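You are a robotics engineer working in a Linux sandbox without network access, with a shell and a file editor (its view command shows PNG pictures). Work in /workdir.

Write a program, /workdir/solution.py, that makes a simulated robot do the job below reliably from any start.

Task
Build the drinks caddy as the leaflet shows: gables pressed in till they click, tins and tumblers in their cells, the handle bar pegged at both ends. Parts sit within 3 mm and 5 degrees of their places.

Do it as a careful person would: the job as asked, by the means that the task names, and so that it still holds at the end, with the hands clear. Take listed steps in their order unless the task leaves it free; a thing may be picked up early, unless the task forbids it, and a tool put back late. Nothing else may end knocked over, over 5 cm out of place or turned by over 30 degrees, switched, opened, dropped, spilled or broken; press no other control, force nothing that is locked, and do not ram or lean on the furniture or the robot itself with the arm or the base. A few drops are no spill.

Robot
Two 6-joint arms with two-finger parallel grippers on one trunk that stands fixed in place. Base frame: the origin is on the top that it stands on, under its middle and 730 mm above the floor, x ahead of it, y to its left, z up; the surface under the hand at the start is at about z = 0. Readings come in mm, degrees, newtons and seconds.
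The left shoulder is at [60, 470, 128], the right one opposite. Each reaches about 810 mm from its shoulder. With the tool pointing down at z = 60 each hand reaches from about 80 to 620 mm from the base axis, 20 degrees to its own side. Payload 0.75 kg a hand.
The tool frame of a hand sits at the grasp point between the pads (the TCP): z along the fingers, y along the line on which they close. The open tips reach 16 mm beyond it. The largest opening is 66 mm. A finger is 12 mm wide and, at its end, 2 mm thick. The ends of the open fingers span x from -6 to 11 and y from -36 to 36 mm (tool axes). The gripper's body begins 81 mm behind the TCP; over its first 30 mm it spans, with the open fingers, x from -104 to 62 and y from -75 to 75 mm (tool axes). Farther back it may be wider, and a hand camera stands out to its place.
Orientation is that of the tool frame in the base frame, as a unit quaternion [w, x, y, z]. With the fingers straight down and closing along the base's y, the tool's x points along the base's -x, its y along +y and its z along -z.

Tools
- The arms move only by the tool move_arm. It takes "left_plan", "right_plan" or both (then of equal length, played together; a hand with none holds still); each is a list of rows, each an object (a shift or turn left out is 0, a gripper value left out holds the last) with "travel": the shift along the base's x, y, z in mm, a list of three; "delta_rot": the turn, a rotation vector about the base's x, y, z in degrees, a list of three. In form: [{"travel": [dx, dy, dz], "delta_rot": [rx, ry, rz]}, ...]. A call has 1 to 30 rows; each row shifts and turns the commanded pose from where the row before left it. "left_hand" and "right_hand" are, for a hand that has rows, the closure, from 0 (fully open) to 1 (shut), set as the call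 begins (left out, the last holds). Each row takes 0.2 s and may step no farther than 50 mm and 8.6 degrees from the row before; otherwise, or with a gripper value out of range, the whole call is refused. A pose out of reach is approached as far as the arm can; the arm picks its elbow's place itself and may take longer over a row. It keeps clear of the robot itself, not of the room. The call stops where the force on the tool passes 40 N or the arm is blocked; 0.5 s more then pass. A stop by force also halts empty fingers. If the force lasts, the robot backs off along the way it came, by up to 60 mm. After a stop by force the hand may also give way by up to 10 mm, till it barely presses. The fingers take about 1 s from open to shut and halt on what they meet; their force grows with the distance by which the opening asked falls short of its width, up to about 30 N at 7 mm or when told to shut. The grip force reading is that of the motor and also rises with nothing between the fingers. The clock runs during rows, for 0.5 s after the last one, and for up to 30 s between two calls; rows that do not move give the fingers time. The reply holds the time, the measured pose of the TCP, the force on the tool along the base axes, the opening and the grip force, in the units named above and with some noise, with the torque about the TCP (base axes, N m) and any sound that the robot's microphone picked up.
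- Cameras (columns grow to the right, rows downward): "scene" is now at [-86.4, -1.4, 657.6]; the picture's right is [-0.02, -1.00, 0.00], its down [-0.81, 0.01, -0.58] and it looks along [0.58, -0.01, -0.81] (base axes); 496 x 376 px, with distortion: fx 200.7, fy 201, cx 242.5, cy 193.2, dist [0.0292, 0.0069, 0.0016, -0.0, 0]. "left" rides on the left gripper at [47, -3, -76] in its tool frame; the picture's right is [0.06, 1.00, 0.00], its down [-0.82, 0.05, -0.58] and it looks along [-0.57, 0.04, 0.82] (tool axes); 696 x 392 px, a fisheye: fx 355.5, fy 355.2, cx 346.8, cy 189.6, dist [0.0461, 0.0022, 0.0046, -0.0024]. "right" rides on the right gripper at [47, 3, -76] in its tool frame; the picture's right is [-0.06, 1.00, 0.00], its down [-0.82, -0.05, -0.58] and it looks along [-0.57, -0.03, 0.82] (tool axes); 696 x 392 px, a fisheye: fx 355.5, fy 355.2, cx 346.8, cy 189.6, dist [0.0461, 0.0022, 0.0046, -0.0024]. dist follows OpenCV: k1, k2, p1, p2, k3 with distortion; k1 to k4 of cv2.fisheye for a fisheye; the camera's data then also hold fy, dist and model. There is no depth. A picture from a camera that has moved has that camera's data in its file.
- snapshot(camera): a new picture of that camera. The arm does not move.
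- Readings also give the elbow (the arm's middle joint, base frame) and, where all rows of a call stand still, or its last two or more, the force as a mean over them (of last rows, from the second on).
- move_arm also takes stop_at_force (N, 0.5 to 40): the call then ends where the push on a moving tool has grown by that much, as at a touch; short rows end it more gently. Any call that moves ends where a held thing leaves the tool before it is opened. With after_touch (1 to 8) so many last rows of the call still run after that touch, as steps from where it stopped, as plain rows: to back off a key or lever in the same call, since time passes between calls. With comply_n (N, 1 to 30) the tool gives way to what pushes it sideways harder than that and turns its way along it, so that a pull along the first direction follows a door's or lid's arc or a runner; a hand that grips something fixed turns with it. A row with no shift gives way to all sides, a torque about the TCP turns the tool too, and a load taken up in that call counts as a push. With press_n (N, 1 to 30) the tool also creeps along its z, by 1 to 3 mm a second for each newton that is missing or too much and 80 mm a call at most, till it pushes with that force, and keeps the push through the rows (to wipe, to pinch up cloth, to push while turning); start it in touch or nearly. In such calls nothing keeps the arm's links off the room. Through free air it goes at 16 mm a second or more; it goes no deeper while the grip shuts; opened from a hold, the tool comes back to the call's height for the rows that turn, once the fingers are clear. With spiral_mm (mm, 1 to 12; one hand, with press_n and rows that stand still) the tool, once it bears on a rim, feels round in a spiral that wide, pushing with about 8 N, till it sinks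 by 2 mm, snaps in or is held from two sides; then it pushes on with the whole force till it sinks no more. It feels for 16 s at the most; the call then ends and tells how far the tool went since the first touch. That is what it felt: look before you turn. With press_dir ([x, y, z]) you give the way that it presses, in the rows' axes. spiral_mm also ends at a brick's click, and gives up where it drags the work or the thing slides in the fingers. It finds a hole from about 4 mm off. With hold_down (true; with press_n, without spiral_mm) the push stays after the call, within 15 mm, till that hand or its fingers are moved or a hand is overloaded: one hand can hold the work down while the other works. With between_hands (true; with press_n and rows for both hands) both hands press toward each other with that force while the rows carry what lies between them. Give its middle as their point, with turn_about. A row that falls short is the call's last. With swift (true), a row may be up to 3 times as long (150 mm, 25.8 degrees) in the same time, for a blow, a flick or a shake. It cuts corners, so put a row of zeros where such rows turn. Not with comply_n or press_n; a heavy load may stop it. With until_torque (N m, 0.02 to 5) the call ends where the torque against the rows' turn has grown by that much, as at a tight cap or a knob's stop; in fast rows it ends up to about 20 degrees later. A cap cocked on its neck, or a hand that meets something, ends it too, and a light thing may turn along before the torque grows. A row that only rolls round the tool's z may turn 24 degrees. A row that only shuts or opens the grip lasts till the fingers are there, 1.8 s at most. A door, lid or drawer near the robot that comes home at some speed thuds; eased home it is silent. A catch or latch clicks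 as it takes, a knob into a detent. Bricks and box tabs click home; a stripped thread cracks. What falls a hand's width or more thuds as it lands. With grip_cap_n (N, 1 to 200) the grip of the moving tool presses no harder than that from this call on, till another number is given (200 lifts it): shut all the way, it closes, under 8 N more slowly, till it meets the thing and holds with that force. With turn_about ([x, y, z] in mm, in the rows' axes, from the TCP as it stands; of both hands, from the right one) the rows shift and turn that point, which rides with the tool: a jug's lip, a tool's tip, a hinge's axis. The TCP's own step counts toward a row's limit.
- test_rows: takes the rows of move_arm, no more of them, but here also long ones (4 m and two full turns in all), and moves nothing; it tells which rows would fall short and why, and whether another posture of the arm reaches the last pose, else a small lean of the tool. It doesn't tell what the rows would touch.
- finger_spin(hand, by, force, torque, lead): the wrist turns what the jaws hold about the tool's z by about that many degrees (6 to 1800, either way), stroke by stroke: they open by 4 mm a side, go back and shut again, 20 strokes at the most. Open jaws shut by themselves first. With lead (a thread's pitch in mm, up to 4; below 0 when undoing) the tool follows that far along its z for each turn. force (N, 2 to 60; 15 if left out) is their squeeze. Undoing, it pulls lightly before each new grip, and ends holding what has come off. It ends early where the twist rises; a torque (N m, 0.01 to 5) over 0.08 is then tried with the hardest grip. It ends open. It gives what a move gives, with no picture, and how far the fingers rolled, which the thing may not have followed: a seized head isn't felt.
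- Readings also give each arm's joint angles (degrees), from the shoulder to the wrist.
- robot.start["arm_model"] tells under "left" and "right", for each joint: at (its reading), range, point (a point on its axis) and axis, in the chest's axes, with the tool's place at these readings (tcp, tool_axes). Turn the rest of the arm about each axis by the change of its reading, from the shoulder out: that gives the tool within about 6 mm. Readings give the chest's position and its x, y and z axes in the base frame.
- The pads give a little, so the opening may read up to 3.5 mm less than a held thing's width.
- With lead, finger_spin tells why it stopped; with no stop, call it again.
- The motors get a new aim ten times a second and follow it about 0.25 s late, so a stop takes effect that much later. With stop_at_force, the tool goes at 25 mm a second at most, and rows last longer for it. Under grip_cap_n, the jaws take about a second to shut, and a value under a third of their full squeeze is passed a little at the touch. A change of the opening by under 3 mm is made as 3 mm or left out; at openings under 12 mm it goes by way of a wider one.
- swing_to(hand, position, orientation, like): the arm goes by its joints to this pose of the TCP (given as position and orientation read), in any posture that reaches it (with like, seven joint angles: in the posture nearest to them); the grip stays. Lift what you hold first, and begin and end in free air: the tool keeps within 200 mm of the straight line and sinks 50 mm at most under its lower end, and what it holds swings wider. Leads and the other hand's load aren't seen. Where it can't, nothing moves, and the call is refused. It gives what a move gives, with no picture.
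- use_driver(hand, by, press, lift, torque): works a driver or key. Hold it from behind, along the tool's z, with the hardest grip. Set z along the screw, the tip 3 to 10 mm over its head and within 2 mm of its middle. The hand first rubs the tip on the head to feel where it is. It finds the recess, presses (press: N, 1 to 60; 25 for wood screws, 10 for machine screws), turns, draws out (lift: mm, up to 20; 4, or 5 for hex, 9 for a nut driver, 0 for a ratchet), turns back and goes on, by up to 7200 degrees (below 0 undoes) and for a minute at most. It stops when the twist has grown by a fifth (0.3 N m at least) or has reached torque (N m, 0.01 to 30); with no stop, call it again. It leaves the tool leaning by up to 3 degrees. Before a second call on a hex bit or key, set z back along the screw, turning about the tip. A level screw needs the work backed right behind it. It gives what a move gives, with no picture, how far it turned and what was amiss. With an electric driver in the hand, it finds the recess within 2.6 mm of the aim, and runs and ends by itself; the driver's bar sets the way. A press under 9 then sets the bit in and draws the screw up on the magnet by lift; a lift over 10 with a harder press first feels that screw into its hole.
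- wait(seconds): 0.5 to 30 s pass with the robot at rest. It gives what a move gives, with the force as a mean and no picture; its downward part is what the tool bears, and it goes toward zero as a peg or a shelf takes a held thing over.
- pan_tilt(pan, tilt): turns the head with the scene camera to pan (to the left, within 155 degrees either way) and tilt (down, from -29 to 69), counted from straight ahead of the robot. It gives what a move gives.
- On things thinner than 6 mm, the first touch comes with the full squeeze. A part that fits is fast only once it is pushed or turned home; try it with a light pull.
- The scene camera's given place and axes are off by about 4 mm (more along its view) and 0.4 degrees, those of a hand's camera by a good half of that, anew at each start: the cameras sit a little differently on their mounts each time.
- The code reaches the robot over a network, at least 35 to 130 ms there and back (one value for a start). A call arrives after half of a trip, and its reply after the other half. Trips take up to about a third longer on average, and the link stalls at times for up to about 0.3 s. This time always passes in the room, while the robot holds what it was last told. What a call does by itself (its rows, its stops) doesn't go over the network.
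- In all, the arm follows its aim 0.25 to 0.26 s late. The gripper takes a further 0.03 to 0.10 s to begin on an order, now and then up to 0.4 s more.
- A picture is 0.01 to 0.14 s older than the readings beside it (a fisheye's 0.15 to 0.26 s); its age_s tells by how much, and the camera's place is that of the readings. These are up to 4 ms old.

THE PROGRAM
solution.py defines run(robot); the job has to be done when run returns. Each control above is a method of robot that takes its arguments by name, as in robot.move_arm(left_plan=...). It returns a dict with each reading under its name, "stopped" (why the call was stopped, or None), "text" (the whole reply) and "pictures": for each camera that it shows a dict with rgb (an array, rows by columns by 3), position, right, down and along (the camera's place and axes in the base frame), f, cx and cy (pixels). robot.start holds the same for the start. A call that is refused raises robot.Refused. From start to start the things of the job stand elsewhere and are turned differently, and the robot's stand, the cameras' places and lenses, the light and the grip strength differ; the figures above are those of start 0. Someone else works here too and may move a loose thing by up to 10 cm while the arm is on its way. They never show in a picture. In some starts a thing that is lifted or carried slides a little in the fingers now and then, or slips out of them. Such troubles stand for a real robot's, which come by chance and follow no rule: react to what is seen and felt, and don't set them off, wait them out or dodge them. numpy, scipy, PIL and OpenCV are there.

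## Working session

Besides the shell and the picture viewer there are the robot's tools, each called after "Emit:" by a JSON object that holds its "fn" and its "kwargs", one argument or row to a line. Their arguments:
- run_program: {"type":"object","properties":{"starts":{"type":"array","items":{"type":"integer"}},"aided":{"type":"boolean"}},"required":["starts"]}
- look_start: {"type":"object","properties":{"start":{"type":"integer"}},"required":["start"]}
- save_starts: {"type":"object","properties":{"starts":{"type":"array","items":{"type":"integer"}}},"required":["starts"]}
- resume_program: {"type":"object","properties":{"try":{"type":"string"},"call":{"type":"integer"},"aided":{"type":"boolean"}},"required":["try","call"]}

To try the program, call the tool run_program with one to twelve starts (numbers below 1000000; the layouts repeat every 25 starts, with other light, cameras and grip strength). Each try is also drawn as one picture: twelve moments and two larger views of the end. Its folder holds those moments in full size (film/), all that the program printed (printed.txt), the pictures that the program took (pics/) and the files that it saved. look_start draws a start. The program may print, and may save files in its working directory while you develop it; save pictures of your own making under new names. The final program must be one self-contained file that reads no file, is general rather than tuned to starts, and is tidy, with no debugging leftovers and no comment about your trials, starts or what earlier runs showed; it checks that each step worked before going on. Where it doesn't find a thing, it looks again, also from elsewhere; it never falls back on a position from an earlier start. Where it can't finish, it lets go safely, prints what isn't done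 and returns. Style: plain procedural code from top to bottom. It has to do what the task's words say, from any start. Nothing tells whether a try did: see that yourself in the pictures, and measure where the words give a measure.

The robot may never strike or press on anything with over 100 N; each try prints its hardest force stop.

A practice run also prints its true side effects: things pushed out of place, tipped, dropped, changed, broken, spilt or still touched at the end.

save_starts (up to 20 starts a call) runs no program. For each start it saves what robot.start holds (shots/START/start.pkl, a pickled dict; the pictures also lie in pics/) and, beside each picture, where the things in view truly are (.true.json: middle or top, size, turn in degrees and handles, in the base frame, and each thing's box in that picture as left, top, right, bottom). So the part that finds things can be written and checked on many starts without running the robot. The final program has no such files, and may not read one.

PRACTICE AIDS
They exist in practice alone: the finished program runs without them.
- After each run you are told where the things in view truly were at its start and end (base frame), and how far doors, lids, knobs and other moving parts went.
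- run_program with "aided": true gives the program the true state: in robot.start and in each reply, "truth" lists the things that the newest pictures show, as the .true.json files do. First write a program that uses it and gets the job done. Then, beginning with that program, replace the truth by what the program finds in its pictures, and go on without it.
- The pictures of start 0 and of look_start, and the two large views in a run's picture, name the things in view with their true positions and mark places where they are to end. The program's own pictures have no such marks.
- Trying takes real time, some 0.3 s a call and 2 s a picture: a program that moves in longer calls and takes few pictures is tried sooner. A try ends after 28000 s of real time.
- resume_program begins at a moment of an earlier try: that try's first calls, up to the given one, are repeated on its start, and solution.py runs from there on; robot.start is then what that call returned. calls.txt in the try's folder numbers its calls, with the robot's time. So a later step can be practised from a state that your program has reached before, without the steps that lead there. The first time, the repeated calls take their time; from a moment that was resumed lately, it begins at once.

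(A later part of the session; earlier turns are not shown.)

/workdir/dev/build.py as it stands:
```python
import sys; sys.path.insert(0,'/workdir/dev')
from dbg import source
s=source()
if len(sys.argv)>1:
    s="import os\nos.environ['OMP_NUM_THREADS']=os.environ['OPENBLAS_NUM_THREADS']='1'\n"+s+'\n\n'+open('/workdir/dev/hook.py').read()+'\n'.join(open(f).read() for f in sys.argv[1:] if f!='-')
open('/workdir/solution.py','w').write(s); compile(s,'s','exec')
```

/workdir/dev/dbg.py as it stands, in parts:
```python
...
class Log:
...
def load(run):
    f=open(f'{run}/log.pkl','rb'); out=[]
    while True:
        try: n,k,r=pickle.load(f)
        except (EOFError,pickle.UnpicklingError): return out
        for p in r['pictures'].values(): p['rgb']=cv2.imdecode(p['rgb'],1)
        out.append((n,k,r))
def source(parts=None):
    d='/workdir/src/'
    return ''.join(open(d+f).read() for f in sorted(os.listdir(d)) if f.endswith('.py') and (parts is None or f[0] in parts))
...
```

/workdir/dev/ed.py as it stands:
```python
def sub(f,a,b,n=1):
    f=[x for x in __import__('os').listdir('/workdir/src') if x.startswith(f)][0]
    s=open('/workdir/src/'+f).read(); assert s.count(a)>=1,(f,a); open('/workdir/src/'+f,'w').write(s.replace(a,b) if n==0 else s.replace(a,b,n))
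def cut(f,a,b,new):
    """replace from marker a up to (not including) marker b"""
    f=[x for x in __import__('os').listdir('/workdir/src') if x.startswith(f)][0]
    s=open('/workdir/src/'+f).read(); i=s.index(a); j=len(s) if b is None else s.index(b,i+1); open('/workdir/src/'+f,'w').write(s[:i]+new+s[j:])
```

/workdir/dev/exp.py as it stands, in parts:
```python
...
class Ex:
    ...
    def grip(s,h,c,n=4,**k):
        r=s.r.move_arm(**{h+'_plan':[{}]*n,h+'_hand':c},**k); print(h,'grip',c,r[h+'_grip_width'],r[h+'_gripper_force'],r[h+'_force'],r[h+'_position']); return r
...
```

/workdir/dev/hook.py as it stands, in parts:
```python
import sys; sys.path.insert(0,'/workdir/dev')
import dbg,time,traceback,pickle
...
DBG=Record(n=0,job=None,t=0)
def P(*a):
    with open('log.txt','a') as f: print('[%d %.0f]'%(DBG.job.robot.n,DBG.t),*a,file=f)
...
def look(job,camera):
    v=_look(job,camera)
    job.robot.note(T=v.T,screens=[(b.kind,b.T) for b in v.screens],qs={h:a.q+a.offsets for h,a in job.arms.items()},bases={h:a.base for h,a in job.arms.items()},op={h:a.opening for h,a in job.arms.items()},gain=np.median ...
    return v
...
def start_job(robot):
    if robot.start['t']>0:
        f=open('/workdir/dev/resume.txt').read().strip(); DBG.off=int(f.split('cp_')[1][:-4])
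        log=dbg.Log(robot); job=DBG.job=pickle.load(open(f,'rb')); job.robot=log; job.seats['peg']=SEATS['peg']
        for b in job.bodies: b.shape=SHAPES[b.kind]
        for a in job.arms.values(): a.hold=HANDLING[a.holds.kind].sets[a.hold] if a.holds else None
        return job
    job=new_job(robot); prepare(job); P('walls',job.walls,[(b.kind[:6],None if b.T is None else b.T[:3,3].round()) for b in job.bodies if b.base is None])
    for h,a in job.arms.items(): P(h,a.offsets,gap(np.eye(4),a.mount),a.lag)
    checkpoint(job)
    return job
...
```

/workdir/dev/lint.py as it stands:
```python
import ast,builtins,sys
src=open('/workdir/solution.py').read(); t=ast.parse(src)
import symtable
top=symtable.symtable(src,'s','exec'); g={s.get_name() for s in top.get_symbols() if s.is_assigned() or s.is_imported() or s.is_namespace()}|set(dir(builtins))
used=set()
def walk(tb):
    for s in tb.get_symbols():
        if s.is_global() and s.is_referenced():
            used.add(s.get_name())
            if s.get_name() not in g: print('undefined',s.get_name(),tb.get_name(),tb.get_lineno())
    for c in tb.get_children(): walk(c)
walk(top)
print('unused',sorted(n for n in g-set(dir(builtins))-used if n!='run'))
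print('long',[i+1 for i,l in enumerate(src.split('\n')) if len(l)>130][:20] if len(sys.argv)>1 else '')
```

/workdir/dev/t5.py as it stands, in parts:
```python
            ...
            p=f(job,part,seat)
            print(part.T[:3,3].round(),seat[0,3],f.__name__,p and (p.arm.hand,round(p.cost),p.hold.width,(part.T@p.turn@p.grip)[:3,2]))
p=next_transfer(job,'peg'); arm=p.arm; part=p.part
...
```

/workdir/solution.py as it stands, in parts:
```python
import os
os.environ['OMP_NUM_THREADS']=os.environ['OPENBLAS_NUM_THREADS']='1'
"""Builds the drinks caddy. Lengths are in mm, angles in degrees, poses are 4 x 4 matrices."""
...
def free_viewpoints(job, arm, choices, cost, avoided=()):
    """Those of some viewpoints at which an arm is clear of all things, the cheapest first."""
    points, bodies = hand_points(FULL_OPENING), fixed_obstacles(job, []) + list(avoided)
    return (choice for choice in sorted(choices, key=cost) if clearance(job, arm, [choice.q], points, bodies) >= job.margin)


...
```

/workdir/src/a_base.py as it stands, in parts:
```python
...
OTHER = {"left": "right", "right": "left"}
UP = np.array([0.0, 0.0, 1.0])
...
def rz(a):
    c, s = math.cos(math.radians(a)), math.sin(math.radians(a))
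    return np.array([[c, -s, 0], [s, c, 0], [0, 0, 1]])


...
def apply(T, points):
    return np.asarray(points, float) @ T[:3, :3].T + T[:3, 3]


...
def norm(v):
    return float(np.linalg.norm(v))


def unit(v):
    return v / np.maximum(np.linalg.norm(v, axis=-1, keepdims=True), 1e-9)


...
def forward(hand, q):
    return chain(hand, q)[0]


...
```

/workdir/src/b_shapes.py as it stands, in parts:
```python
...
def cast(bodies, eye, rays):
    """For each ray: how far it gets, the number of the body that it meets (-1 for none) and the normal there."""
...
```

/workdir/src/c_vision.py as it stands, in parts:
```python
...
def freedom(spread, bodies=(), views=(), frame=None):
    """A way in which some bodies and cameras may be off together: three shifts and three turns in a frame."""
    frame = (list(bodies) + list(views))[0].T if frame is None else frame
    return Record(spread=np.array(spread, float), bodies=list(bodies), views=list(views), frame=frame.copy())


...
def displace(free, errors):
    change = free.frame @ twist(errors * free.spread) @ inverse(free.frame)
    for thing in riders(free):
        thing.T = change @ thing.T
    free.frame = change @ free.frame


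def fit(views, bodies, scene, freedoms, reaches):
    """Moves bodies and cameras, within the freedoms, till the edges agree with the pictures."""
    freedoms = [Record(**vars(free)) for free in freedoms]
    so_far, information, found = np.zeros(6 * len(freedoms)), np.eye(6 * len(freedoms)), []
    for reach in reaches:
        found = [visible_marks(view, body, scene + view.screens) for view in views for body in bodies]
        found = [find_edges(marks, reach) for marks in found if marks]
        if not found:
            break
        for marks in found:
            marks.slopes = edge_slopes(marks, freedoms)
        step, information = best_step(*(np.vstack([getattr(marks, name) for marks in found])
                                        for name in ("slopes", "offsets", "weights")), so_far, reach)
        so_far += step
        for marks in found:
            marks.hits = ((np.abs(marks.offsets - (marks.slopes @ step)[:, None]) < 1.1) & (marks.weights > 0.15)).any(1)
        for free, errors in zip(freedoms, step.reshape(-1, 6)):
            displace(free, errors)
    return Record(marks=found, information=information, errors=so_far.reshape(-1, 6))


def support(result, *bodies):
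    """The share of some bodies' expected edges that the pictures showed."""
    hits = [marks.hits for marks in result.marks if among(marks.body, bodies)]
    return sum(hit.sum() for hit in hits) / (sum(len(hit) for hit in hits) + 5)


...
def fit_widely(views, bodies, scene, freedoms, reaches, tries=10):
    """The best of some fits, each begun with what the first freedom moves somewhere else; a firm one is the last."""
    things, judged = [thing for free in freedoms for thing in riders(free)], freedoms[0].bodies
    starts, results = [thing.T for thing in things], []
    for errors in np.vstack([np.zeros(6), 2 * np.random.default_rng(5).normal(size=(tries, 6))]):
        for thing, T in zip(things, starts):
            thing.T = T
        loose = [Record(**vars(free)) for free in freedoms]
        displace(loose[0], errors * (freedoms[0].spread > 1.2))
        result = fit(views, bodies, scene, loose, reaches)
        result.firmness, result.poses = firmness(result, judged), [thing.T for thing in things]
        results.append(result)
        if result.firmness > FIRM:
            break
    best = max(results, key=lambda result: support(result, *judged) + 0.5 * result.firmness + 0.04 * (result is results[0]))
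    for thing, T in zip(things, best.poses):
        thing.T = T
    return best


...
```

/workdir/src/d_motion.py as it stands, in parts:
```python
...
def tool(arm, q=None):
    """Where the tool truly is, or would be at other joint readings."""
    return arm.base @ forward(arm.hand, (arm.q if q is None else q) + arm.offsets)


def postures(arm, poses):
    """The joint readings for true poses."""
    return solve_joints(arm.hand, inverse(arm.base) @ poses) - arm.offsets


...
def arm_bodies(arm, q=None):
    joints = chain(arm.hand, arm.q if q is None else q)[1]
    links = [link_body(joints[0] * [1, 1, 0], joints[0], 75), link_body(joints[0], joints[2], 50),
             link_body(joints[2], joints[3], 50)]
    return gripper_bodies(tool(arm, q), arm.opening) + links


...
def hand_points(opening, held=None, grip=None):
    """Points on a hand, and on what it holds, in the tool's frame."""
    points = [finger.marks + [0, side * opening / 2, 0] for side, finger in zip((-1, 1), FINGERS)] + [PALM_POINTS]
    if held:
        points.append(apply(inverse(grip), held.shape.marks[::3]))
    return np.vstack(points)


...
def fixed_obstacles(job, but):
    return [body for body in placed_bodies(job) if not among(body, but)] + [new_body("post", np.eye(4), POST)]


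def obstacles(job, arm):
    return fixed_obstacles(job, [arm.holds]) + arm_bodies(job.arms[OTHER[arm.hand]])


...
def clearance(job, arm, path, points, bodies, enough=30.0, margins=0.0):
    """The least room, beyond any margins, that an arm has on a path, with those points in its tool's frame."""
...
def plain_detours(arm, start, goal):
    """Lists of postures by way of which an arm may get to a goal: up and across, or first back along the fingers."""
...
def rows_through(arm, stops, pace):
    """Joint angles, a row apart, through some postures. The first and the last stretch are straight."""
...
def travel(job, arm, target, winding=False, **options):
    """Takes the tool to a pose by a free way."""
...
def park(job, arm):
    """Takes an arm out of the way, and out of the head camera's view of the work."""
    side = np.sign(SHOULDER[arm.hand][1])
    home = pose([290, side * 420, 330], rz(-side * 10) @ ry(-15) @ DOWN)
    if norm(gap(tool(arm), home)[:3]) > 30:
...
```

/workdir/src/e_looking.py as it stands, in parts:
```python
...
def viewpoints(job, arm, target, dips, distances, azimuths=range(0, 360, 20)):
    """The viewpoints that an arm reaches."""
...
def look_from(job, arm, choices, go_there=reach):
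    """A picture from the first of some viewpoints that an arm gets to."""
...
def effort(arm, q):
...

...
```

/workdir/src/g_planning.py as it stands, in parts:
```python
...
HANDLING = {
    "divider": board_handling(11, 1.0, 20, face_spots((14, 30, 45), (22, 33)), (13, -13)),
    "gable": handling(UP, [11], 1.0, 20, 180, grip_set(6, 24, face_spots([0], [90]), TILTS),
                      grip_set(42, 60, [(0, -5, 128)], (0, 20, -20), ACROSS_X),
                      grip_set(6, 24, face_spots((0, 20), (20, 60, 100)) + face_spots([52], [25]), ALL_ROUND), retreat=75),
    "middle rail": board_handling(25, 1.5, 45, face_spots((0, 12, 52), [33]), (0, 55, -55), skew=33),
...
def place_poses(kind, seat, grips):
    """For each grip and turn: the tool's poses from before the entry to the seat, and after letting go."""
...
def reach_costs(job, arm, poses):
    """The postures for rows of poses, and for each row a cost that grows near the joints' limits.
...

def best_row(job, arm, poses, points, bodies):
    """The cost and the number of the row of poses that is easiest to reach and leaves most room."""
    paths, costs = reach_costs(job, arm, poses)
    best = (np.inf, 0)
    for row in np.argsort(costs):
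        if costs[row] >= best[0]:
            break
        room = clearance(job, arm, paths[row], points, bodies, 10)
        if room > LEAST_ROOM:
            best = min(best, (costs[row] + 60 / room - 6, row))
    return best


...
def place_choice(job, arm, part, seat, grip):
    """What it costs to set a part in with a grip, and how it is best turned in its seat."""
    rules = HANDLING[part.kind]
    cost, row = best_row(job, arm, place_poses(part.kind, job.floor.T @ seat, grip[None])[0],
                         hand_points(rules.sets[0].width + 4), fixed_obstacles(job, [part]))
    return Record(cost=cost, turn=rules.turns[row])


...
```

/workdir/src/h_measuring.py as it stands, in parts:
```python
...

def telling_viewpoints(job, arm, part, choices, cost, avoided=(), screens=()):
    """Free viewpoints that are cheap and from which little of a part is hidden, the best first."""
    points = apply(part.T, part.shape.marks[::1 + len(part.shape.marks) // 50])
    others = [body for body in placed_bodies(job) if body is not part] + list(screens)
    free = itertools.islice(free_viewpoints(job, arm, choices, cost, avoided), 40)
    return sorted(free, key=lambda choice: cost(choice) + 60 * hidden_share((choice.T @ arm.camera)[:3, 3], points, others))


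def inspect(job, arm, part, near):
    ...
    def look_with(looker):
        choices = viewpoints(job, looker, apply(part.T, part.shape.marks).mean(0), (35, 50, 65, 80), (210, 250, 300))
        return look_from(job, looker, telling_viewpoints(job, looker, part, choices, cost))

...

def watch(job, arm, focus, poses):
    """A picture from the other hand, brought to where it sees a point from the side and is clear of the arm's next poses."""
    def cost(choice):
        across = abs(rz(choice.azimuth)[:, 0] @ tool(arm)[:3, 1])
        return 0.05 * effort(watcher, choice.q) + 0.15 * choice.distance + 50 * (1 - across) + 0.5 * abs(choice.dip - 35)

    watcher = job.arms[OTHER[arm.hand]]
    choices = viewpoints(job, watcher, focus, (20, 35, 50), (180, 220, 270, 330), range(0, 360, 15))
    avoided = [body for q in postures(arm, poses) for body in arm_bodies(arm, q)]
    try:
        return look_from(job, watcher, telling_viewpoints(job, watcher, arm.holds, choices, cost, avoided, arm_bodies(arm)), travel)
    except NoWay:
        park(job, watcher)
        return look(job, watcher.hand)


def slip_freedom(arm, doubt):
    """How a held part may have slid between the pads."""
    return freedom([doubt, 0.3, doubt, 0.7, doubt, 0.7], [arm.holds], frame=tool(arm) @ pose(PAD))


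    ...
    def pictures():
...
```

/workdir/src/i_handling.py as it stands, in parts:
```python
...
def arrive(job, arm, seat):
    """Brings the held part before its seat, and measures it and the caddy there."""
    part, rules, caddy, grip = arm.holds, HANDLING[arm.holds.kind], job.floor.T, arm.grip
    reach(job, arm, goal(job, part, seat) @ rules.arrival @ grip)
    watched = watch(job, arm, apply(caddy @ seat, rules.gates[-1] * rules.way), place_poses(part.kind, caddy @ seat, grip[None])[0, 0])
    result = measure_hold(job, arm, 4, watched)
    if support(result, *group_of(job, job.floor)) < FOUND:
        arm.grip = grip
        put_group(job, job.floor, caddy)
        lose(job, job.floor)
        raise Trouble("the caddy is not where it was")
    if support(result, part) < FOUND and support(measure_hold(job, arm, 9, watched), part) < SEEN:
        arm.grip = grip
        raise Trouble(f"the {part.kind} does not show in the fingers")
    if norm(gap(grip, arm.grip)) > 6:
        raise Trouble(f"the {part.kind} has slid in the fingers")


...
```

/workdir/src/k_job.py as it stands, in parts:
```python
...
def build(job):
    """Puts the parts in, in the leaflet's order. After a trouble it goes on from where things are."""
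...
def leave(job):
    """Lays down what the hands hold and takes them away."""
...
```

```bash
cd /workdir && cp -r src bak/src_ctx7 && cat dev/ed.py && python - <<'EOF'
import sys; sys.path.insert(0,'dev')
from ed import *
sub('c','''def fit(views, bodies, scene, freedoms, reaches):
    """Moves bodies and cameras, within the freedoms, till the edges agree with the pictures."""
    freedoms = [Record(**vars(free)) for free in freedoms]
    so_far, information, found = np.zeros(6 * len(freedoms)), np.eye(6 * len(freedoms)), []
''','''def fit(views, bodies, scene, freedoms, reaches, start=np.zeros(6)):
    """Moves bodies and cameras, within the freedoms, till the edges agree with the pictures.

    It begins with some errors in the first freedom."""
    freedoms = [Record(**vars(free)) for free in freedoms]
    so_far, information, found = np.pad(start, (0, 6 * len(freedoms) - 6)), np.eye(6 * len(freedoms)), []
    displace(freedoms[0], start)
''')
sub('c','''        loose = [Record(**vars(free)) for free in freedoms]
        displace(loose[0], errors * (freedoms[0].spread > 1.2))
        result = fit(views, bodies, scene, loose, reaches)
''','''        result = fit(views, bodies, scene, freedoms, reaches, errors * (freedoms[0].spread > 1.2))
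''')
sub('c','''    best = max(results, key=lambda result: support(result, *judged) + 0.5 * result.firmness + 0.04 * (result is results[0]))
''','''    best = max(results, key=lambda result: support(result, *judged) + 0.5 * result.firmness
               + 0.03 * (result is results[0]) - 0.003 * norm(result.errors[0]) ** 2)
''')
sub('g','''def best_row(job, arm, poses, points, bodies):
    """The cost and the number of the row of poses that is easiest to reach and leaves most room."""
    paths, costs = reach_costs(job, arm, poses)
    best = (np.inf, 0)
''','''def best_row(job, arm, poses, points, bodies, more=0):
    """The cost and the number of the row of poses that is easiest to reach and leaves most room."""
    paths, costs = reach_costs(job, arm, poses)
    costs, best = costs + more, (np.inf, 0)
''')
sub('g','''    rules = HANDLING[part.kind]
    cost, row = best_row(job, arm, place_poses(part.kind, job.floor.T @ seat, grip[None])[0],
                         hand_points(rules.sets[0].width + 4), fixed_obstacles(job, [part]))
''','''    rules, seat, bodies = HANDLING[part.kind], job.floor.T @ seat, fixed_obstacles(job, [part])
    poses, hole = place_poses(part.kind, seat, grip[None])[0], seat[:3, 3] + UP
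    blind = part.kind == "peg" and cast(bodies, hole, unit((poses[:, -2] @ arm.camera)[:, :3, 3] - hole))[0] < 80
    cost, row = best_row(job, arm, poses, hand_points(rules.sets[0].width + 4), bodies, 15 * blind)
''')
sub('h','''def telling_viewpoints(job, arm, part, choices, cost, avoided=(), screens=()):
    """Free viewpoints that are cheap and from which little of a part is hidden, the best first."""
    points = apply(part.T, part.shape.marks[::1 + len(part.shape.marks) // 50])
''','''def telling_viewpoints(job, arm, part, places, choices, cost, avoided=(), screens=()):
    """Free viewpoints that are cheap and from which little is hidden of a part at some places, the best first."""
    points = np.vstack([apply(T, part.shape.marks[::1 + len(part.shape.marks) // 50]) for T in places])
''')
sub('h','telling_viewpoints(job, looker, part, choices, cost)','telling_viewpoints(job, looker, part, [part.T], choices, cost)')
cut('h','def watch(job, arm, focus, poses):','def slip_freedom','''def watch(job, arm, seat):
    """A picture from the other hand, brought to where it sees the held part's way in from the side and is clear of the arm."""
    def cost(choice):
        across = abs(rz(choice.azimuth)[:, 0] @ tool(arm)[:3, 1])
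        return 0.05 * effort(watcher, choice.q) + 0.15 * choice.distance + 50 * (1 - across) + 0.5 * abs(choice.dip - 35)

    watcher, part, rules = job.arms[OTHER[arm.hand]], arm.holds, HANDLING[arm.holds.kind]
    choices = viewpoints(job, watcher, apply(seat, rules.gates[-1] * rules.way), (20, 35, 50), (180, 220, 270, 330),
                         range(0, 360, 15))
    avoided = [body for q in postures(arm, place_poses(part.kind, seat, arm.grip[None])[0, 0]) for body in arm_bodies(arm, q)]
    try:
        choices = telling_viewpoints(job, watcher, part, [part.T, seat], choices, cost, avoided, arm_bodies(arm))
        return look_from(job, watcher, choices, travel)
    except NoWay:
        park(job, watcher)
        return look(job, watcher.hand)


''')
sub('i','''    watched = watch(job, arm, apply(caddy @ seat, rules.gates[-1] * rules.way), place_poses(part.kind, caddy @ seat, grip[None])[0, 0])
''','''    watched = watch(job, arm, caddy @ seat)
''')
EOF
python dev/lint.py; grep -n "def cast" -A22 src/b_shapes.py; grep -n "fit(" src/*.py | cut -c1-150
```

```text
def sub(f,a,b,n=1):
    f=[x for x in __import__('os').listdir('/workdir/src') if x.startswith(f)][0]
    s=open('/workdir/src/'+f).read(); assert s.count(a)>=1,(f,a); open('/workdir/src/'+f,'w').write(s.replace(a,b) if n==0 else s.replace(a,b,n))
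def cut(f,a,b,new):
    """replace from marker a up to (not including) marker b"""
    f=[x for x in __import__('os').listdir('/workdir/src') if x.startswith(f)][0]
    s=open('/workdir/src/'+f).read(); i=s.index(a); j=len(s) if b is None else s.index(b,i+1); open('/workdir/src/'+f,'w').write(s[:i]+new+s[j:])
unused ['FINGER', 'FINGERTIP', 'RIM_SECTION', 'angle']
long 
127:def cast(bodies, eye, rays):
128-    """For each ray: how far it gets, the number of the body that it meets (-1 for none) and the normal there."""
129-    reach, met, normals = np.full(len(rays), 1e4), np.full(len(rays), -1), np.tile(UP, (len(rays), 1))
130-    for number, body in enumerate(bodies):
131-        shape = body.shape
132-        origin, local = apply(inverse(body.T), eye), rays @ body.T[:3, :3] + 1e-9
133-        low, high = (shape.low - origin) / local, (shape.high - origin) / local
134-        near = np.flatnonzero(np.maximum(np.minimum(low, high).max(1), 0) < np.maximum(low, high).min(1))
135-        if not len(near):
136-            continue
137-        slopes = local[near] @ shape.planes[:, :3].T
138-        crossings = -(shape.planes[:, :3] @ origin + shape.planes[:, 3]) / slopes
139-        entries = np.where(slopes < 0, crossings, -1e6)
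140-        enter = np.maximum.reduceat(entries, shape.firsts, axis=1)
141-        leave = np.minimum.reduceat(np.where(slopes > 0, crossings, 1e6), shape.firsts, axis=1)
142-        first = np.where((enter < leave) & (enter > 0), enter, 1e6).min(1)
143-        hit = first < reach[near]
144-        faces = np.abs(entries[hit] - first[hit, None]).argmin(1)
145-        reach[near[hit]], met[near[hit]] = first[hit], number
146-        normals[near[hit]] = shape.planes[faces, :3] @ body.T[:3, :3].T
147-    return reach, met, normals
148-
149-
src/c_vision.py:230:def fit(views, bodies, scene, freedoms, reaches, start=np.zeros(6)):
src/c_vision.py:279:        result = fit(views, bodies, scene, freedoms, reaches, errors * (freedoms[0].spread > 1.2))
src/e_looking.py:108:    result = fit([bare], tips, tips, [error], (20, 5, 3))
src/e_looking.py:128:    result = fit([view], [floor], placed_bodies(job), [error], (20, 8, 3, 3))
```

```bash
cd /workdir && cat > dev/x6.py <<'EOF'
MOST_TROUBLES=5
def run(robot):
  try:
    job=start_job(robot); build(job); P('BUILT'); print('BUILT')
  except Exception as e: P(traceback.format_exc()); print('FAILED',repr(e)[:100]); job=DBG.job
  leave(job)
  P('cpu',time.process_time())
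EOF
python dev/build.py dev/x6.py
```

```text
(no output)
```

Emit:
{"fn": "run_program", "kwargs": {
  "starts": [101,106]
}}

```text
start 101: the program ran to its end; ended at 1197 s after 623 calls; force stops 0; side effects: none; picture: runs/034_start101/film.png
truly, at the start (base frame, mm): caddy floor middle [256.0, 7.0, 6.0], turned -158.0 degrees; divider middle [228.0, 238.0, 41.0], turned -102.0 degrees; side rail middle [126.0, -258.0, 35.0], turned -92.0 degrees; handle peg middle [381.0, -292.0, 26.0], turned 34.0 degrees; divider middle [219.0, 194.0, 41.0], turned -102.0 degrees; side rail middle [171.0, -259.0, 35.0], turned -92.0 degrees; handle peg middle [265.0, -292.0, 40.0], turned 88.0 degrees; middle rail middle [216.0, -260.0, 35.0], turned -92.0 degrees; handle bar middle [452.0, -31.0, 8.0], turned -99.0 degrees; orange powder tin middle [462.0, 298.0, 44.0], turned 59.0 degrees; steel tumbler middle [401.0, -212.0, 42.0], turned 91.0 degrees; lemon powder tin middle [403.0, 210.0, 44.0], turned -41.0 degrees; steel tumbler middle [445.0, -287.0, 42.0], turned 0.0 degrees; berry powder tin middle [350.0, 415.0, 44.0], turned 18.0 degrees; steel tumbler middle [539.0, -355.0, 42.0], turned -4.0 degrees; gable middle [246.0, 326.0, 89.0], turned -102.0 degrees
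truly, at the end (base frame, mm): caddy floor middle [258.0, 1.0, 6.0], turned -135.0 degrees; divider middle [282.0, 24.0, 32.0], turned 45.0 degrees; side rail middle [305.0, -46.0, 37.0], turned -135.0 degrees; handle peg middle [336.0, 80.0, 148.0], turned -31.0 degrees; divider middle [235.0, -23.0, 32.0], turned -135.0 degrees; side rail middle [211.0, 48.0, 37.0], turned 45.0 degrees; handle peg middle [179.0, -78.0, 148.0], turned -15.0 degrees; middle rail middle [259.0, 1.0, 37.0], turned -135.0 degrees; handle bar middle [258.0, 0.0, 140.0], turned -135.0 degrees; orange powder tin middle [189.0, -23.0, 56.0], turned 34.0 degrees; steel tumbler middle [235.0, -69.0, 54.0], turned -68.0 degrees; lemon powder tin middle [235.0, 23.0, 56.0], turned -49.0 degrees; steel tumbler middle [282.0, -22.0, 54.0], turned 136.0 degrees; berry powder tin middle [282.0, 72.0, 56.0], turned -132.0 degrees; steel tumbler middle [328.0, 25.0, 54.0], turned 6.0 degrees; gable middle [329.0, 71.0, 80.0], turned 45.0 degrees
Trying again: the peg is gone from its place.
BUILT

start 106: the program ran to its end; ended at 44 s after 17 calls; force stops 0; side effects: none; picture: runs/034_start106/film.png
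truly, at the start (base frame, mm): caddy floor middle [232.0, 62.0, 6.0], turned -164.0 degrees; divider middle [264.0, 326.0, 41.0], turned -95.0 degrees; side rail middle [130.0, -234.0, 35.0], turned -58.0 degrees; handle peg middle [261.0, -128.0, 26.0], turned -9.0 degrees; divider middle [260.0, 281.0, 41.0], turned -95.0 degrees; side rail middle [168.0, -211.0, 35.0], turned -58.0 degrees; handle peg middle [261.0, -213.0, 40.0], turned 9.0 degrees; middle rail middle [206.0, -187.0, 35.0], turned -58.0 degrees; handle bar middle [436.0, 51.0, 8.0], turned -96.0 degrees; orange powder tin middle [469.0, 362.0, 44.0], turned 112.0 degrees; steel tumbler middle [494.0, -163.0, 42.0], turned 179.0 degrees; lemon powder tin middle [434.0, 270.0, 44.0], turned -156.0 degrees; steel tumbler middle [409.0, -244.0, 42.0], turned 146.0 degrees; berry powder tin middle [271.0, 530.0, 44.0], turned 39.0 degrees; steel tumbler middle [578.0, -259.0, 42.0], turned 158.0 degrees; gable middle [272.0, 416.0, 89.0], turned -95.0 degrees
truly, at the end (base frame, mm): caddy floor middle [232.0, 62.0, 6.0], turned -164.0 degrees; divider middle [264.0, 326.0, 41.0], turned -95.0 degrees; side rail middle [130.0, -234.0, 35.0], turned -58.0 degrees; handle peg middle [261.0, -128.0, 26.0], turned -9.0 degrees; divider middle [260.0, 281.0, 41.0], turned -95.0 degrees; side rail middle [168.0, -211.0, 35.0], turned -58.0 degrees; handle peg middle [261.0, -213.0, 40.0], turned 9.0 degrees; middle rail middle [206.0, -187.0, 35.0], turned -58.0 degrees; handle bar middle [436.0, 51.0, 8.0], turned -96.0 degrees; orange powder tin middle [469.0, 362.0, 44.0], turned 112.0 degrees; steel tumbler middle [494.0, -163.0, 42.0], turned 179.0 degrees; lemon powder tin middle [434.0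, 270.0, 44.0], turned -156.0 degrees; steel tumbler middle [409.0, -244.0, 42.0], turned 146.0 degrees; berry powder tin middle [271.0, 530.0, 44.0], turned 39.0 degrees; steel tumbler middle [578.0, -259.0, 42.0], turned 158.0 degrees; gable middle [272.0, 416.0, 89.0], turned -95.0 degrees
FAILED Trouble("the left camera does not see the caddy's floor")
```

```bash
cd /workdir; ls runs/034_start101 | grep -v cp_; cat runs/034_start106/log.txt | cut -c1-150| head -30; sed -n '/^def sight_floor/,$p' src/e_looking.py | head -0; sed -n '95,183p' src/e_looking.py
```

```text
calls.txt
film
film.png
fits
log.pkl
log.txt
pics
printed.txt
solution.py
[13 28] fit 1 sight_fingertips fi:43 fi:43 all:44 err 1.1 firm 0.00
[13 28] fit 2 sight_floor fl:84 all:84 err 0.6 firm 0.00
[15 33] fit 3 sight_fingertips fi:44 fi:48 all:47 err 0.9 firm 0.00
[15 33] fit 4 sight_floor fl:97 all:97 err 0.5 firm 0.00
[15 33] Traceback (most recent call last):
  File "solution.py", line 2446, in run
    job=start_job(robot); build(job); P('BUILT'); print('BUILT')
  File "solution.py", line 2414, in start_job
    job=new_job(robot); prepare(job); P('walls',job.walls,[(b.kind[:6],None if b.T is None else b.T[:3,3].round()) for b in job.bodies if b.base is No
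                        ~~~~~~~^^^^^
  File "solution.py", line 2219, in prepare
    calibrate(job)
    ~~~~~~~~~^^^^^
  File "solution.py", line 1250, in calibrate
    raise Trouble(f"the {arm.hand} camera does not see the caddy's floor")
<run_path>.Trouble: the left camera does not see the caddy's floor

[17 44] cpu 11.298556137


def new_sight(arm, q, T, error, result, slack):
    """A measured camera pose with what turns a miss against it into standard deviations."""
    cov = np.linalg.inv(result.information) * np.outer(error.spread, error.spread) + np.diag(slack) ** 2
    return Record(hand=arm.hand, q=q, T=T, whiten=np.linalg.inv(np.linalg.cholesky(cov)))


def sight_fingertips(arm, view):
    """Measures the hand camera's pose against its fingertips; None if they do not show well."""
    tips = finger_bodies(tool(arm), arm.opening, FINGERTIPS)
    bare = Record(**dict(vars(view), screens=[]))
    error = freedom([3, 3, 3, 0.6, 0.6, 0.6], views=[bare], frame=tool(arm))
    result = fit([bare], tips, tips, [error], (20, 5, 3))
    if min(support(result, tip) for tip in tips) < 0.3:
        return None
    return new_sight(arm, None, inverse(tool(arm)) @ bare.T, error, result, [0.4, 0.25, 0.4, 0.15, 0.15, 0.15])


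def sight_floor(job, arm, view, rough):
    """Measures the hand camera's pose against the floor; None if the floor does not show well."""
    floor = job.floor
    if rough:
        reach = np.array([170, 170, 0])
        found = hunt([view], [new_body("floor", pose(12 * UP))], floor.T[:3, 3] - reach, floor.T[:3, 3] + reach)
        if not found:
            return None
        seen = min((found[0][0] @ pose(12 * UP, rz(half)) for half in (0, 180)), key=lambda T: norm(gap(T, floor.T)[3:]))
        if norm(gap(seen, floor.T)[3:]) < 12:
            view.T = floor.T @ inverse(seen) @ view.T
            for screen in view.screens:
                screen.T = floor.T @ inverse(seen) @ screen.T
    error = freedom([8, 8, 8, 3, 3, 3], views=[view], frame=floor.T)
    result = fit([view], [floor], placed_bodies(job), [error], (20, 8, 3, 3))
    if support(result, floor) < 0.55:
        return None
    return new_sight(arm, arm.q, inverse(floor.T) @ view.T, error, result, [0.2, 0.2, 0.2, 0.05, 0.05, 0.05])


def solve_calibration(job, sights):
    start = job.floor.T

    def residuals(x):
        for arm, (offsets, base, mount) in zip(job.arms.values(), x[:36].reshape(2, 3, 6) * CALIBRATION_SPREAD):
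            shoulder = pose(SHOULDER[arm.hand])
            arm.offsets, arm.base, arm.mount = offsets, shoulder @ twist(base) @ inverse(shoulder), twist(mount)
        job.floor.T = start @ pose([10 * x[36], 10 * x[37], 0], rz(3 * x[38]))
        rows = [x]
        for sight in sights:
            arm = job.arms[sight.hand]
            seen = arm.camera @ arm.mount if sight.q is None else inverse(job.floor.T) @ camera_pose(arm, sight.q)
            rows.append(sight.whiten @ gap(np.eye(4), seen @ inverse(sight.T)))
        return np.concatenate(rows)

    job.calibration = least_squares(residuals, np.r_[job.calibration[:36], 0, 0, 0], loss="soft_l1", f_scale=3,
                                    ftol=1e-4, max_nfev=12).x
    residuals(job.calibration)


def calibrate(job):
    """Calibrates both arms; what the head camera has found is then moved as the floor's place was."""
    sights, surveyed = [], job.floor.T
    for arm in job.arms.values():
        choices = viewpoints(job, arm, job.floor.T[:3, 3], (35, 50, 65, 80), (240, 300, 360))
        visited, taken, parked = [], 0, arm_bodies(job.arms[OTHER[arm.hand]])
        while taken < 7 and len(visited) < 12:
            def cost(choice):
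                if not visited:
                    return effort(arm, choice.q) + 3 * abs(choice.dip - 60)
                novelty = min(norm((choice.q - q) * [2, 1, 1, 1, 1, 0.5]) for q in visited)
                return 0.25 * effort(arm, choice.q) - novelty
            try:
                view = look_from(job, arm, free_viewpoints(job, arm, choices, cost, parked), travel)
            except NoWay:
                break
            visited.append(arm.q)
            tips = sight_fingertips(arm, view) if taken < 2 else None
            sight = sight_floor(job, arm, view, rough=taken < 3)
            if sight:
                sights += [sight, tips] if tips else [sight]
                taken += 1
                solve_calibration(job, sights)
        if taken < 4:
            raise Trouble(f"the {arm.hand} camera does not see the caddy's floor")
        park(job, arm)
    job.head_error = pose(gap(surveyed, job.floor.T)[:3]) @ job.head_error
    for body in placed_bodies(job):
        if body is not job.floor:
            body.T = shifted(body.T, gap(surveyed, job.floor.T)[:3])
```

View /workdir/runs/034_start101/film.png

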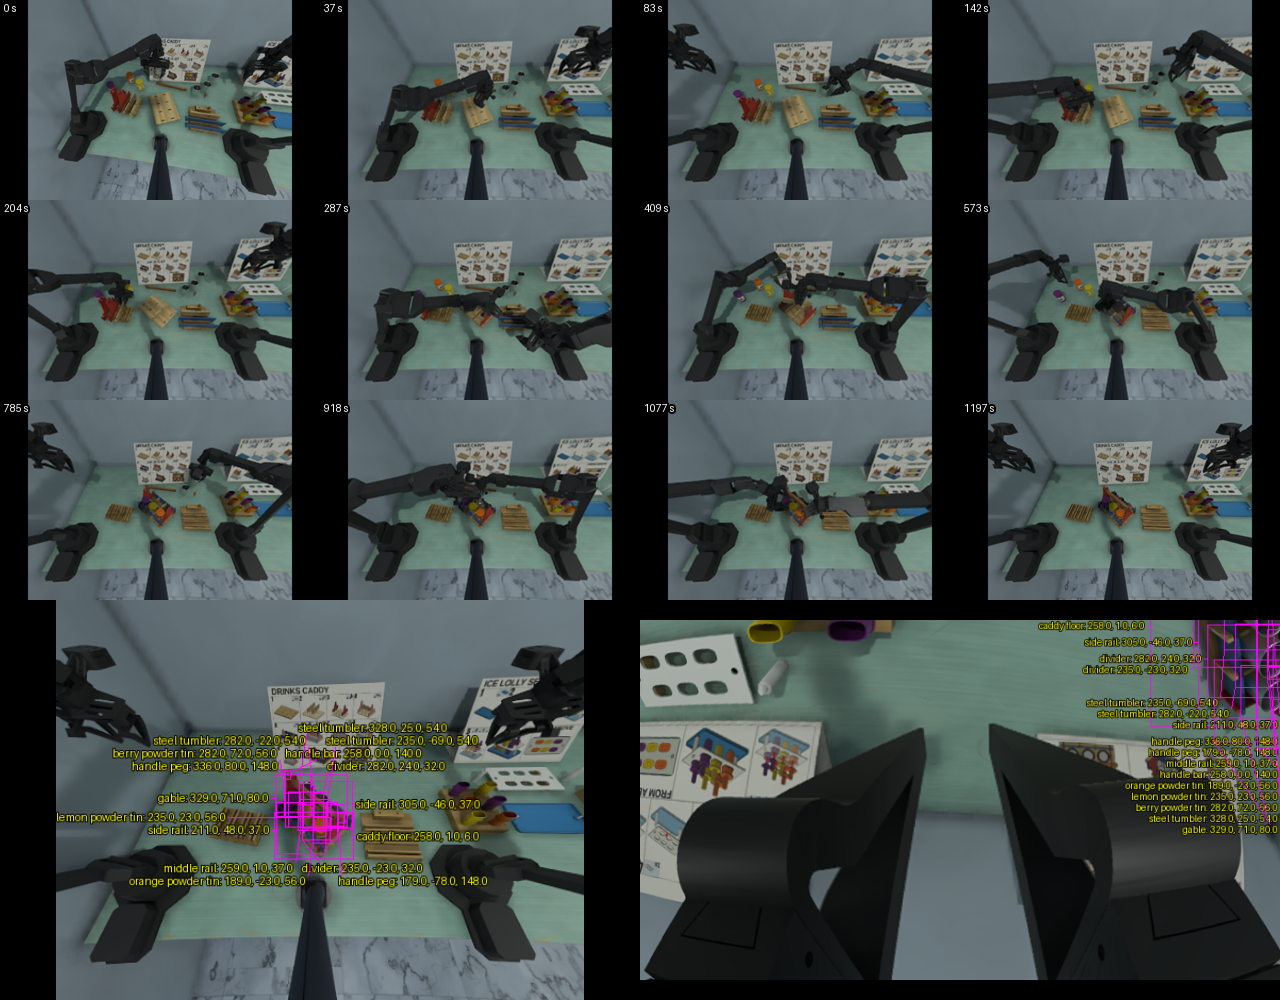

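```bash
cd /workdir && cat dev/dbg.py; tail -2 runs/034_start101/log.txt; cat runs/034_start101/printed.txt | head -5 | cut -c1-200; sed -n '/^def viewpoints/,/^def new_sight/p' src/e_looking.py
```

```text
import pickle,time,sys,os
import numpy as np, cv2
np.set_printoptions(suppress=True,linewidth=200,precision=2)
class Log:
    def __init__(s,robot):
        s.r=robot; s.f=open('log.pkl','wb'); s.start=robot.start; s.Refused=robot.Refused; s.n=0
        s.put('start',{},robot.start)
    def put(s,n,k,r):
        r=dict(r); r['pictures']={c:dict(p,rgb=cv2.imencode('.png',p['rgb'],[cv2.IMWRITE_PNG_COMPRESSION,1])[1]) for c,p in r.get('pictures',{}).items()}
        pickle.dump((n,k,r),s.f); s.f.flush()
    def note(s,**k): s.put('note',k,{})
    def __getattr__(s,n):
        def f(**k):
            r=s.last=getattr(s.r,n)(**k); s.put(n,k,r); s.n+=1
            return r
        return f
def load(run):
    f=open(f'{run}/log.pkl','rb'); out=[]
    while True:
        try: n,k,r=pickle.load(f)
        except (EOFError,pickle.UnpicklingError): return out
        for p in r['pictures'].values(): p['rgb']=cv2.imdecode(p['rgb'],1)
        out.append((n,k,r))
def source(parts=None):
    d='/workdir/src/'
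    return ''.join(open(d+f).read() for f in sorted(os.listdir(d)) if f.endswith('.py') and (parts is None or f[0] in parts))
def sheet(ims,cols,name,scale=1):
    ims=[cv2.resize(i,None,fx=scale,fy=scale,interpolation=cv2.INTER_AREA if scale<1 else cv2.INTER_CUBIC) for i in ims]
    H=max(i.shape[0] for i in ims); W=max(i.shape[1] for i in ims)
    ims=[np.pad(i,((0,H-i.shape[0]),(0,W-i.shape[1]),(0,0))) for i in ims]
    while len(ims)%cols: ims.append(0*ims[0])
    cv2.imwrite('/workdir/v/'+name+'.png',np.vstack([np.hstack(ims[i:i+cols]) for i in range(0,len(ims),cols)])[...,::-1])
[622 1191] BUILT
[623 1197] cpu 144.758556555
Trying again: the peg is gone from its place.
BUILT
def viewpoints(job, arm, target, dips, distances, azimuths=range(0, 360, 20)):
    """The viewpoints that an arm reaches."""
    found = []
    for azimuth, dip, distance in itertools.product(azimuths, dips, distances):
        T = viewpoint(arm, target, azimuth, dip, distance)
        q = joints_for(arm, T, 8)
        if q is not None:
            found.append(Record(T=T, q=q, azimuth=azimuth, dip=dip, distance=distance))
    return found


def make_way(job, arm, poses):
    """Parks the other arm if it would be near this one at those poses."""
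    other = job.arms[OTHER[arm.hand]]
    points = hand_points(FULL_OPENING, arm.holds, arm.grip)
    if not other.holds and clearance(NOWHERE, arm, postures(arm, np.array(poses)), points, arm_bodies(other)) < 30:
        park(job, other)


def reach(job, arm, target, **options):
    """Takes the tool to a pose, with the other arm out of the way."""
    make_way(job, arm, [target])
    try:
        travel(job, arm, target, **options)
    except NoWay:
        park(job, job.arms[OTHER[arm.hand]])
        travel(job, arm, target, winding=True, **options)


def free_viewpoints(job, arm, choices, cost, avoided=()):
    """Those of some viewpoints at which an arm is clear of all things, the cheapest first."""
    points, bodies = hand_points(FULL_OPENING), fixed_obstacles(job, []) + list(avoided)
    return (choice for choice in sorted(choices, key=cost) if clearance(job, arm, [choice.q], points, bodies) >= job.margin)


def look_from(job, arm, choices, go_there=reach):
    """A picture from the first of some viewpoints that an arm gets to."""
    for choice in itertools.islice(choices, 4):
        with contextlib.suppress(NoWay):
            if norm(gap(tool(arm), choice.T)) > 8 or arm.opening < FULL_OPENING - 3:
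                go_there(job, arm, choice.T, **closure(arm, FULL_OPENING))
            return look(job, arm.hand)
    raise NoWay(f"the {arm.hand} camera finds no place to look from")


def effort(arm, q):
    return np.abs(q - arm.q).max()


# ---------------------------------------------------------------- calibrating
#
# The motors read each joint with a constant error, and each arm's base and camera sit a little off
# their given places. All this follows from pictures of the caddy's floor and of the fingertips, taken
# in very different postures.

CALIBRATION_SPREAD = np.array([[1.2, 0.6, 0.6, 2.5, 2, 2.5], [3, 3, 2, 0.3, 0.3, 0.01], [1.5, 1.5, 1.5, 0.2, 0.2, 0.2]])


def new_sight(arm, q, T, error, result, slack):
```

```bash
cd /workdir && cat > dev/rp.py <<'EOF'
"""replay(run, stop=N, cp=M, new=False): re-executes the program on the logged replies; returns (ns, job, frames)"""
import sys,os,glob,pickle,traceback
os.environ['OMP_NUM_THREADS']=os.environ['OPENBLAS_NUM_THREADS']='1'
sys.path.insert(0,'/workdir/dev')
import dbg,numpy as np
class Stop(BaseException): pass
class Fake:
    class Refused(Exception): pass
    def __init__(s,L,first,stop): s.L=L; s.i=first; s.stop=stop; s.start=L[0][2] if not first else dict(L[first][2],t=max(1,L[first][2].get('t',1)))
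    def __getattr__(s,n):
        def f(**k):
            if s.i+1>=len(s.L) or s.i>=s.stop: raise Stop('end')
            s.i+=1; name,kk,r=s.L[s.i]
            if name!=n: raise Stop('diverged at %d: %s vs %s'%(s.i,n,name))
            return r
        return f
def replay(run,stop=10**6,cp=0,new=False,patch=None):
    d=glob.glob('/workdir/runs/'+run+'*')[0]
    L=[x for x in dbg.load(d) if x[0]!='note']
    os.makedirs('/tmp/rp',exist_ok=True); os.system('rm -rf /tmp/rp/*'); os.chdir('/tmp/rp')
    ns={'__name__':'m'}
    src=dbg.source()+'\n\n'+open('/workdir/dev/hook.py').read() if new else open(d+'/solution.py').read()
    open('/tmp/rp/s.py','w').write(src); exec(compile(src,'/tmp/rp/s.py','exec'),ns)
    dbg.Log.put=lambda *a:None
    if patch: patch(ns)
    if cp: open('/workdir/dev/resume.txt','w').write(d+'/cp_%d.pkl'%cp)
    frames={}
    try:
        job=ns['start_job'](Fake(L,cp,stop-0)); ns['build'](job)
    except (Exception,Stop) as e:
        print('ended:',repr(e)[:150])
        for f,_ in traceback.walk_tb(e.__traceback__): frames[f.f_code.co_name]=f.f_locals
    os.chdir('/workdir')
    return ns,ns['DBG'].job,frames
def why(ns,job,arm,q,points=None):
    points=ns['hand_points'](arm.opening,arm.holds,arm.grip) if points is None else points
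    r=[(round(ns['clearance'](ns['NOWHERE'],arm,[q],points,[b]),1),b.kind) for b in ns['obstacles'](job,arm)]+[(round(ns['clearance'](job,arm,[q],points,[]),1),'room')]
    return sorted(r)[:3]
EOF
cat > /tmp/t.py <<'EOF'
import sys; sys.path.insert(0,'/workdir/dev')
from rp import *
ns,job,fr=replay('034_start106',15); globals().update({k:v for k,v in ns.items() if k not in('replay','why')})
L=fr['calibrate']; arm=L['arm']; print(arm.hand,arm.q,job.walls,job.margin,len(L['choices']), why(ns,job,arm,arm.q))
fv=list(free_viewpoints(job,arm,L['choices'],L['cost'],L['parked'])); print(len(fv))
for c in fv[:6]:
    print(c.q,c.azimuth,c.dip,c.distance,why(ns,job,arm,c.q))
    try: travel(job,arm,c.T)
    except BaseException as e: print(repr(e))
EOF
python /tmp/t.py; sed -n '/^def route/,/^def park/p' src/d_motion.py
```

```text
ended: Trouble("the left camera does not see the caddy's floor")
left [-109.27  -24.2   128.95   31.03   66.61  -77.22] [740. 680. 900.] 30.0 147 [(30.0, 'bar'), (30.0, 'berry tin'), (30.0, 'divider')]
115
[ -72.99   35.81   40.62    0.    103.57 -152.99] 80 65 300 [(30.0, 'bar'), (30.0, 'berry tin'), (30.0, 'divider')]
NoWay('the left arm finds no free way')
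[ -71.66   27.96   64.44    0.     87.59 -151.66] 80 65 240 [(30.0, 'bar'), (30.0, 'berry tin'), (30.0, 'divider')]
NoWay('the left arm finds no free way')
[ -75.49   30.22   50.26    0.     99.51 -135.49] 60 65 300 [(30.0, 'bar'), (30.0, 'berry tin'), (30.0, 'divider')]
NoWay('the left arm finds no free way')
[ -67.29   16.57   59.02   -8.04   91.69 -148.43] 80 80 360 [(30.0, 'bar'), (30.0, 'berry tin'), (30.0, 'divider')]
NoWay('the left arm finds no free way')
[ -65.74   12.02   88.35   -9.08   67.4  -143.15] 80 80 240 [(30.0, 'bar'), (30.0, 'berry tin'), (30.0, 'divider')]
NoWay('the left arm finds no free way')
[ -73.37   25.15   69.02    0.     85.83 -133.37] 60 65 240 [(30.0, 'bar'), (30.0, 'berry tin'), (30.0, 'divider')]
NoWay('the left arm finds no free way')
def route(job, arm, goal, winding):
    """Joint angles, a row apart, on a free way to a posture; only with winding may it be other than a plain one."""
    start, bodies, points = arm.q, obstacles(job, arm), hand_points(arm.opening, arm.holds, arm.grip)
    at_ends = [min(job.margin, clearance(job, arm, [q], points, bodies)) for q in (start, goal)]
    ends = [forward(arm.hand, q)[:3, 3] for q in (start, goal)]

    def has_room(path, wanted):
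        spots = np.array([forward(arm.hand, q)[:3, 3] for q in path])
        needs = [room - 1 + 0.3 * np.maximum(0, np.linalg.norm(spots - end, axis=1) - 70) for room, end in zip(at_ends, ends)]
        return spots[:, 2].max() < 480 and clearance(job, arm, path, points, bodies, 1, np.minimum(wanted, np.minimum(*needs))) >= 0

    for wanted in (job.margin, job.margin / (3 if winding else 1.5)) if at_ends[1] > -13 else ():
        more = winding_detours(start, goal, lambda a, b: has_room([b], wanted) and has_room(sweep(arm.hand, a, b, 18), wanted))
        for detour in itertools.chain(plain_detours(arm, start, goal), more if winding else ()):
            with contextlib.suppress(NoWay):
                if has_room(rows_through(arm, [start, *detour, goal], 18), wanted):
                    return rows_through(arm, [start, *detour, goal], 34 if arm.holds else 44)
    raise NoWay(f"the {arm.hand} arm finds no free way")


def travel(job, arm, target, winding=False, **options):
    """Takes the tool to a pose by a free way."""
    goal = joints_for(arm, target)
    if goal is None:
        raise NoWay(f"a pose is out of the {arm.hand} arm's reach")
    if follow(job, arm, route(job, arm, goal, winding), 2, **options)["stopped"]:
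        raise Trouble(f"the {arm.hand} arm was stopped on its way")


def park(job, arm):
```

```bash
cd /workdir && sed -n '/^def plain_detours/,/^def route/p' src/d_motion.py; sed -n '/^def park/,/^def [a-oq-z]/p' src/d_motion.py; cat >> /tmp/t.py <<'EOF'
print('----')
c=fv[0]
for d in plain_detours(arm,arm.q,c.q):
    try:
        rows=rows_through(arm,[arm.q,*d,c.q],18)
        print(len(d),min(why(ns,job,arm,q)[0] for q in rows),max(forward('left',q)[2,3] for q in rows))
    except NoWay as e: print(e)
print(tool(arm)[:3,3], clearance(job,arm,[arm.q],hand_points(66),obstacles(job,arm)))
try: travel(job,arm,c.T,True)
except BaseException as e: print(repr(e))
EOF
python /tmp/t.py | sed -n '/----/,$p'
```

```text
def plain_detours(arm, start, goal):
    """Lists of postures by way of which an arm may get to a goal: up and across, or first back along the fingers."""
    levels = (0, 150, 190, 230, 270, 310, 360)
    for level in levels:
        yield [raised(arm, start, level), raised(arm, goal, level)]
    for back, level in itertools.product((60, 120), levels[::2]):
        if (q := joints_for(arm, tool(arm, start) @ pose(-back * UP), 3)) is not None:
            yield [q, raised(arm, q, level), raised(arm, goal, level)]


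def winding_detours(start, goal, is_free):
    """A list of postures found by growing a random tree from either end, if the two meet."""
    def nearest(tree, q):
        return min(tree, key=lambda way: norm((way[-1] - q) * [1, 1, 1, 0.4, 0.5, 0.3]))

    random, trees = np.random.default_rng(2), ([[start]], [[goal]])
    for number in range(500):
        own, other = trees[number % 2], trees[1 - number % 2]
        aim = (own[random.integers(len(own))][-1] + random.normal(size=6) * random.choice([6, 15, 30]) * [1, 1, 1, 1.5, 1.5, 1.5])
        way = nearest(own, aim) + [aim.clip(JOINT_LOW + 5, JOINT_HIGH - 5)]
        if is_free(*way[-2:]):
            own.append(way)
            rest = nearest(other, way[-1])
            if is_free(way[-1], rest[-1]):
                stops, kept = (way + rest[::-1])[::1 - 2 * (number % 2)], [0]
                while kept[-1] < len(stops) - 1:
                    later = range(len(stops) - 1, kept[-1] + 1, -1)
                    kept.append(next((i for i in later if is_free(stops[kept[-1]], stops[i])), kept[-1] + 1))
                yield [stops[i] for i in kept]
                return


def rows_through(arm, stops, pace):
    """Joint angles, a row apart, through some postures. The first and the last stretch are straight."""
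    path = stops[:1]
    for number, (a, b) in enumerate(zip(stops, stops[1:])):
        if np.abs(b - a).max() > 0.01:
            straight = number in (0, len(stops) - 2) and min(spare_of(a), spare_of(b)) > 1
            path += line(arm, tool(arm, a), tool(arm, b), pace) if straight else sweep(arm.hand, a, b, pace)
    return path


def route(job, arm, goal, winding):
def park(job, arm):
    """Takes an arm out of the way, and out of the head camera's view of the work."""
    side = np.sign(SHOULDER[arm.hand][1])
    home = pose([290, side * 420, 330], rz(-side * 10) @ ry(-15) @ DOWN)
    if norm(gap(tool(arm), home)[:3]) > 30:
        with contextlib.suppress(NoWay):
            travel(job, arm, home, winding=True)
----
2 (np.float64(-27.4), 'post') 226.43022219283912
2 (np.float64(-27.4), 'post') 226.43022219283912
2 (np.float64(-25.6), 'post') 234.09288058900245
2 (np.float64(-16.0), 'post') 258.73076132247934
2 (np.float64(-2.8), 'post') 293.97890066057516
2 (np.float64(-23.0), 'post') 329.7803915260515
2 (np.float64(0.8), 'post') 365.22934782859056
3 (np.float64(-30.6), 'post') 257.5418769278257
3 (np.float64(-30.6), 'post') 257.5418769278257
3 (np.float64(-12.7), 'post') 295.8731458703654
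3 (np.float64(-2.1), 'post') 366.2749251741354
3 (np.float64(-40.2), 'post') 293.1507838697478
3 (np.float64(-40.2), 'post') 293.1507838697478
3 (np.float64(-19.2), 'post') 302.01455416856356
3 (np.float64(-8.1), 'post') 366.9078014714799
[ 60.44 199.18 174.79] 30.0
Stop('end')
```

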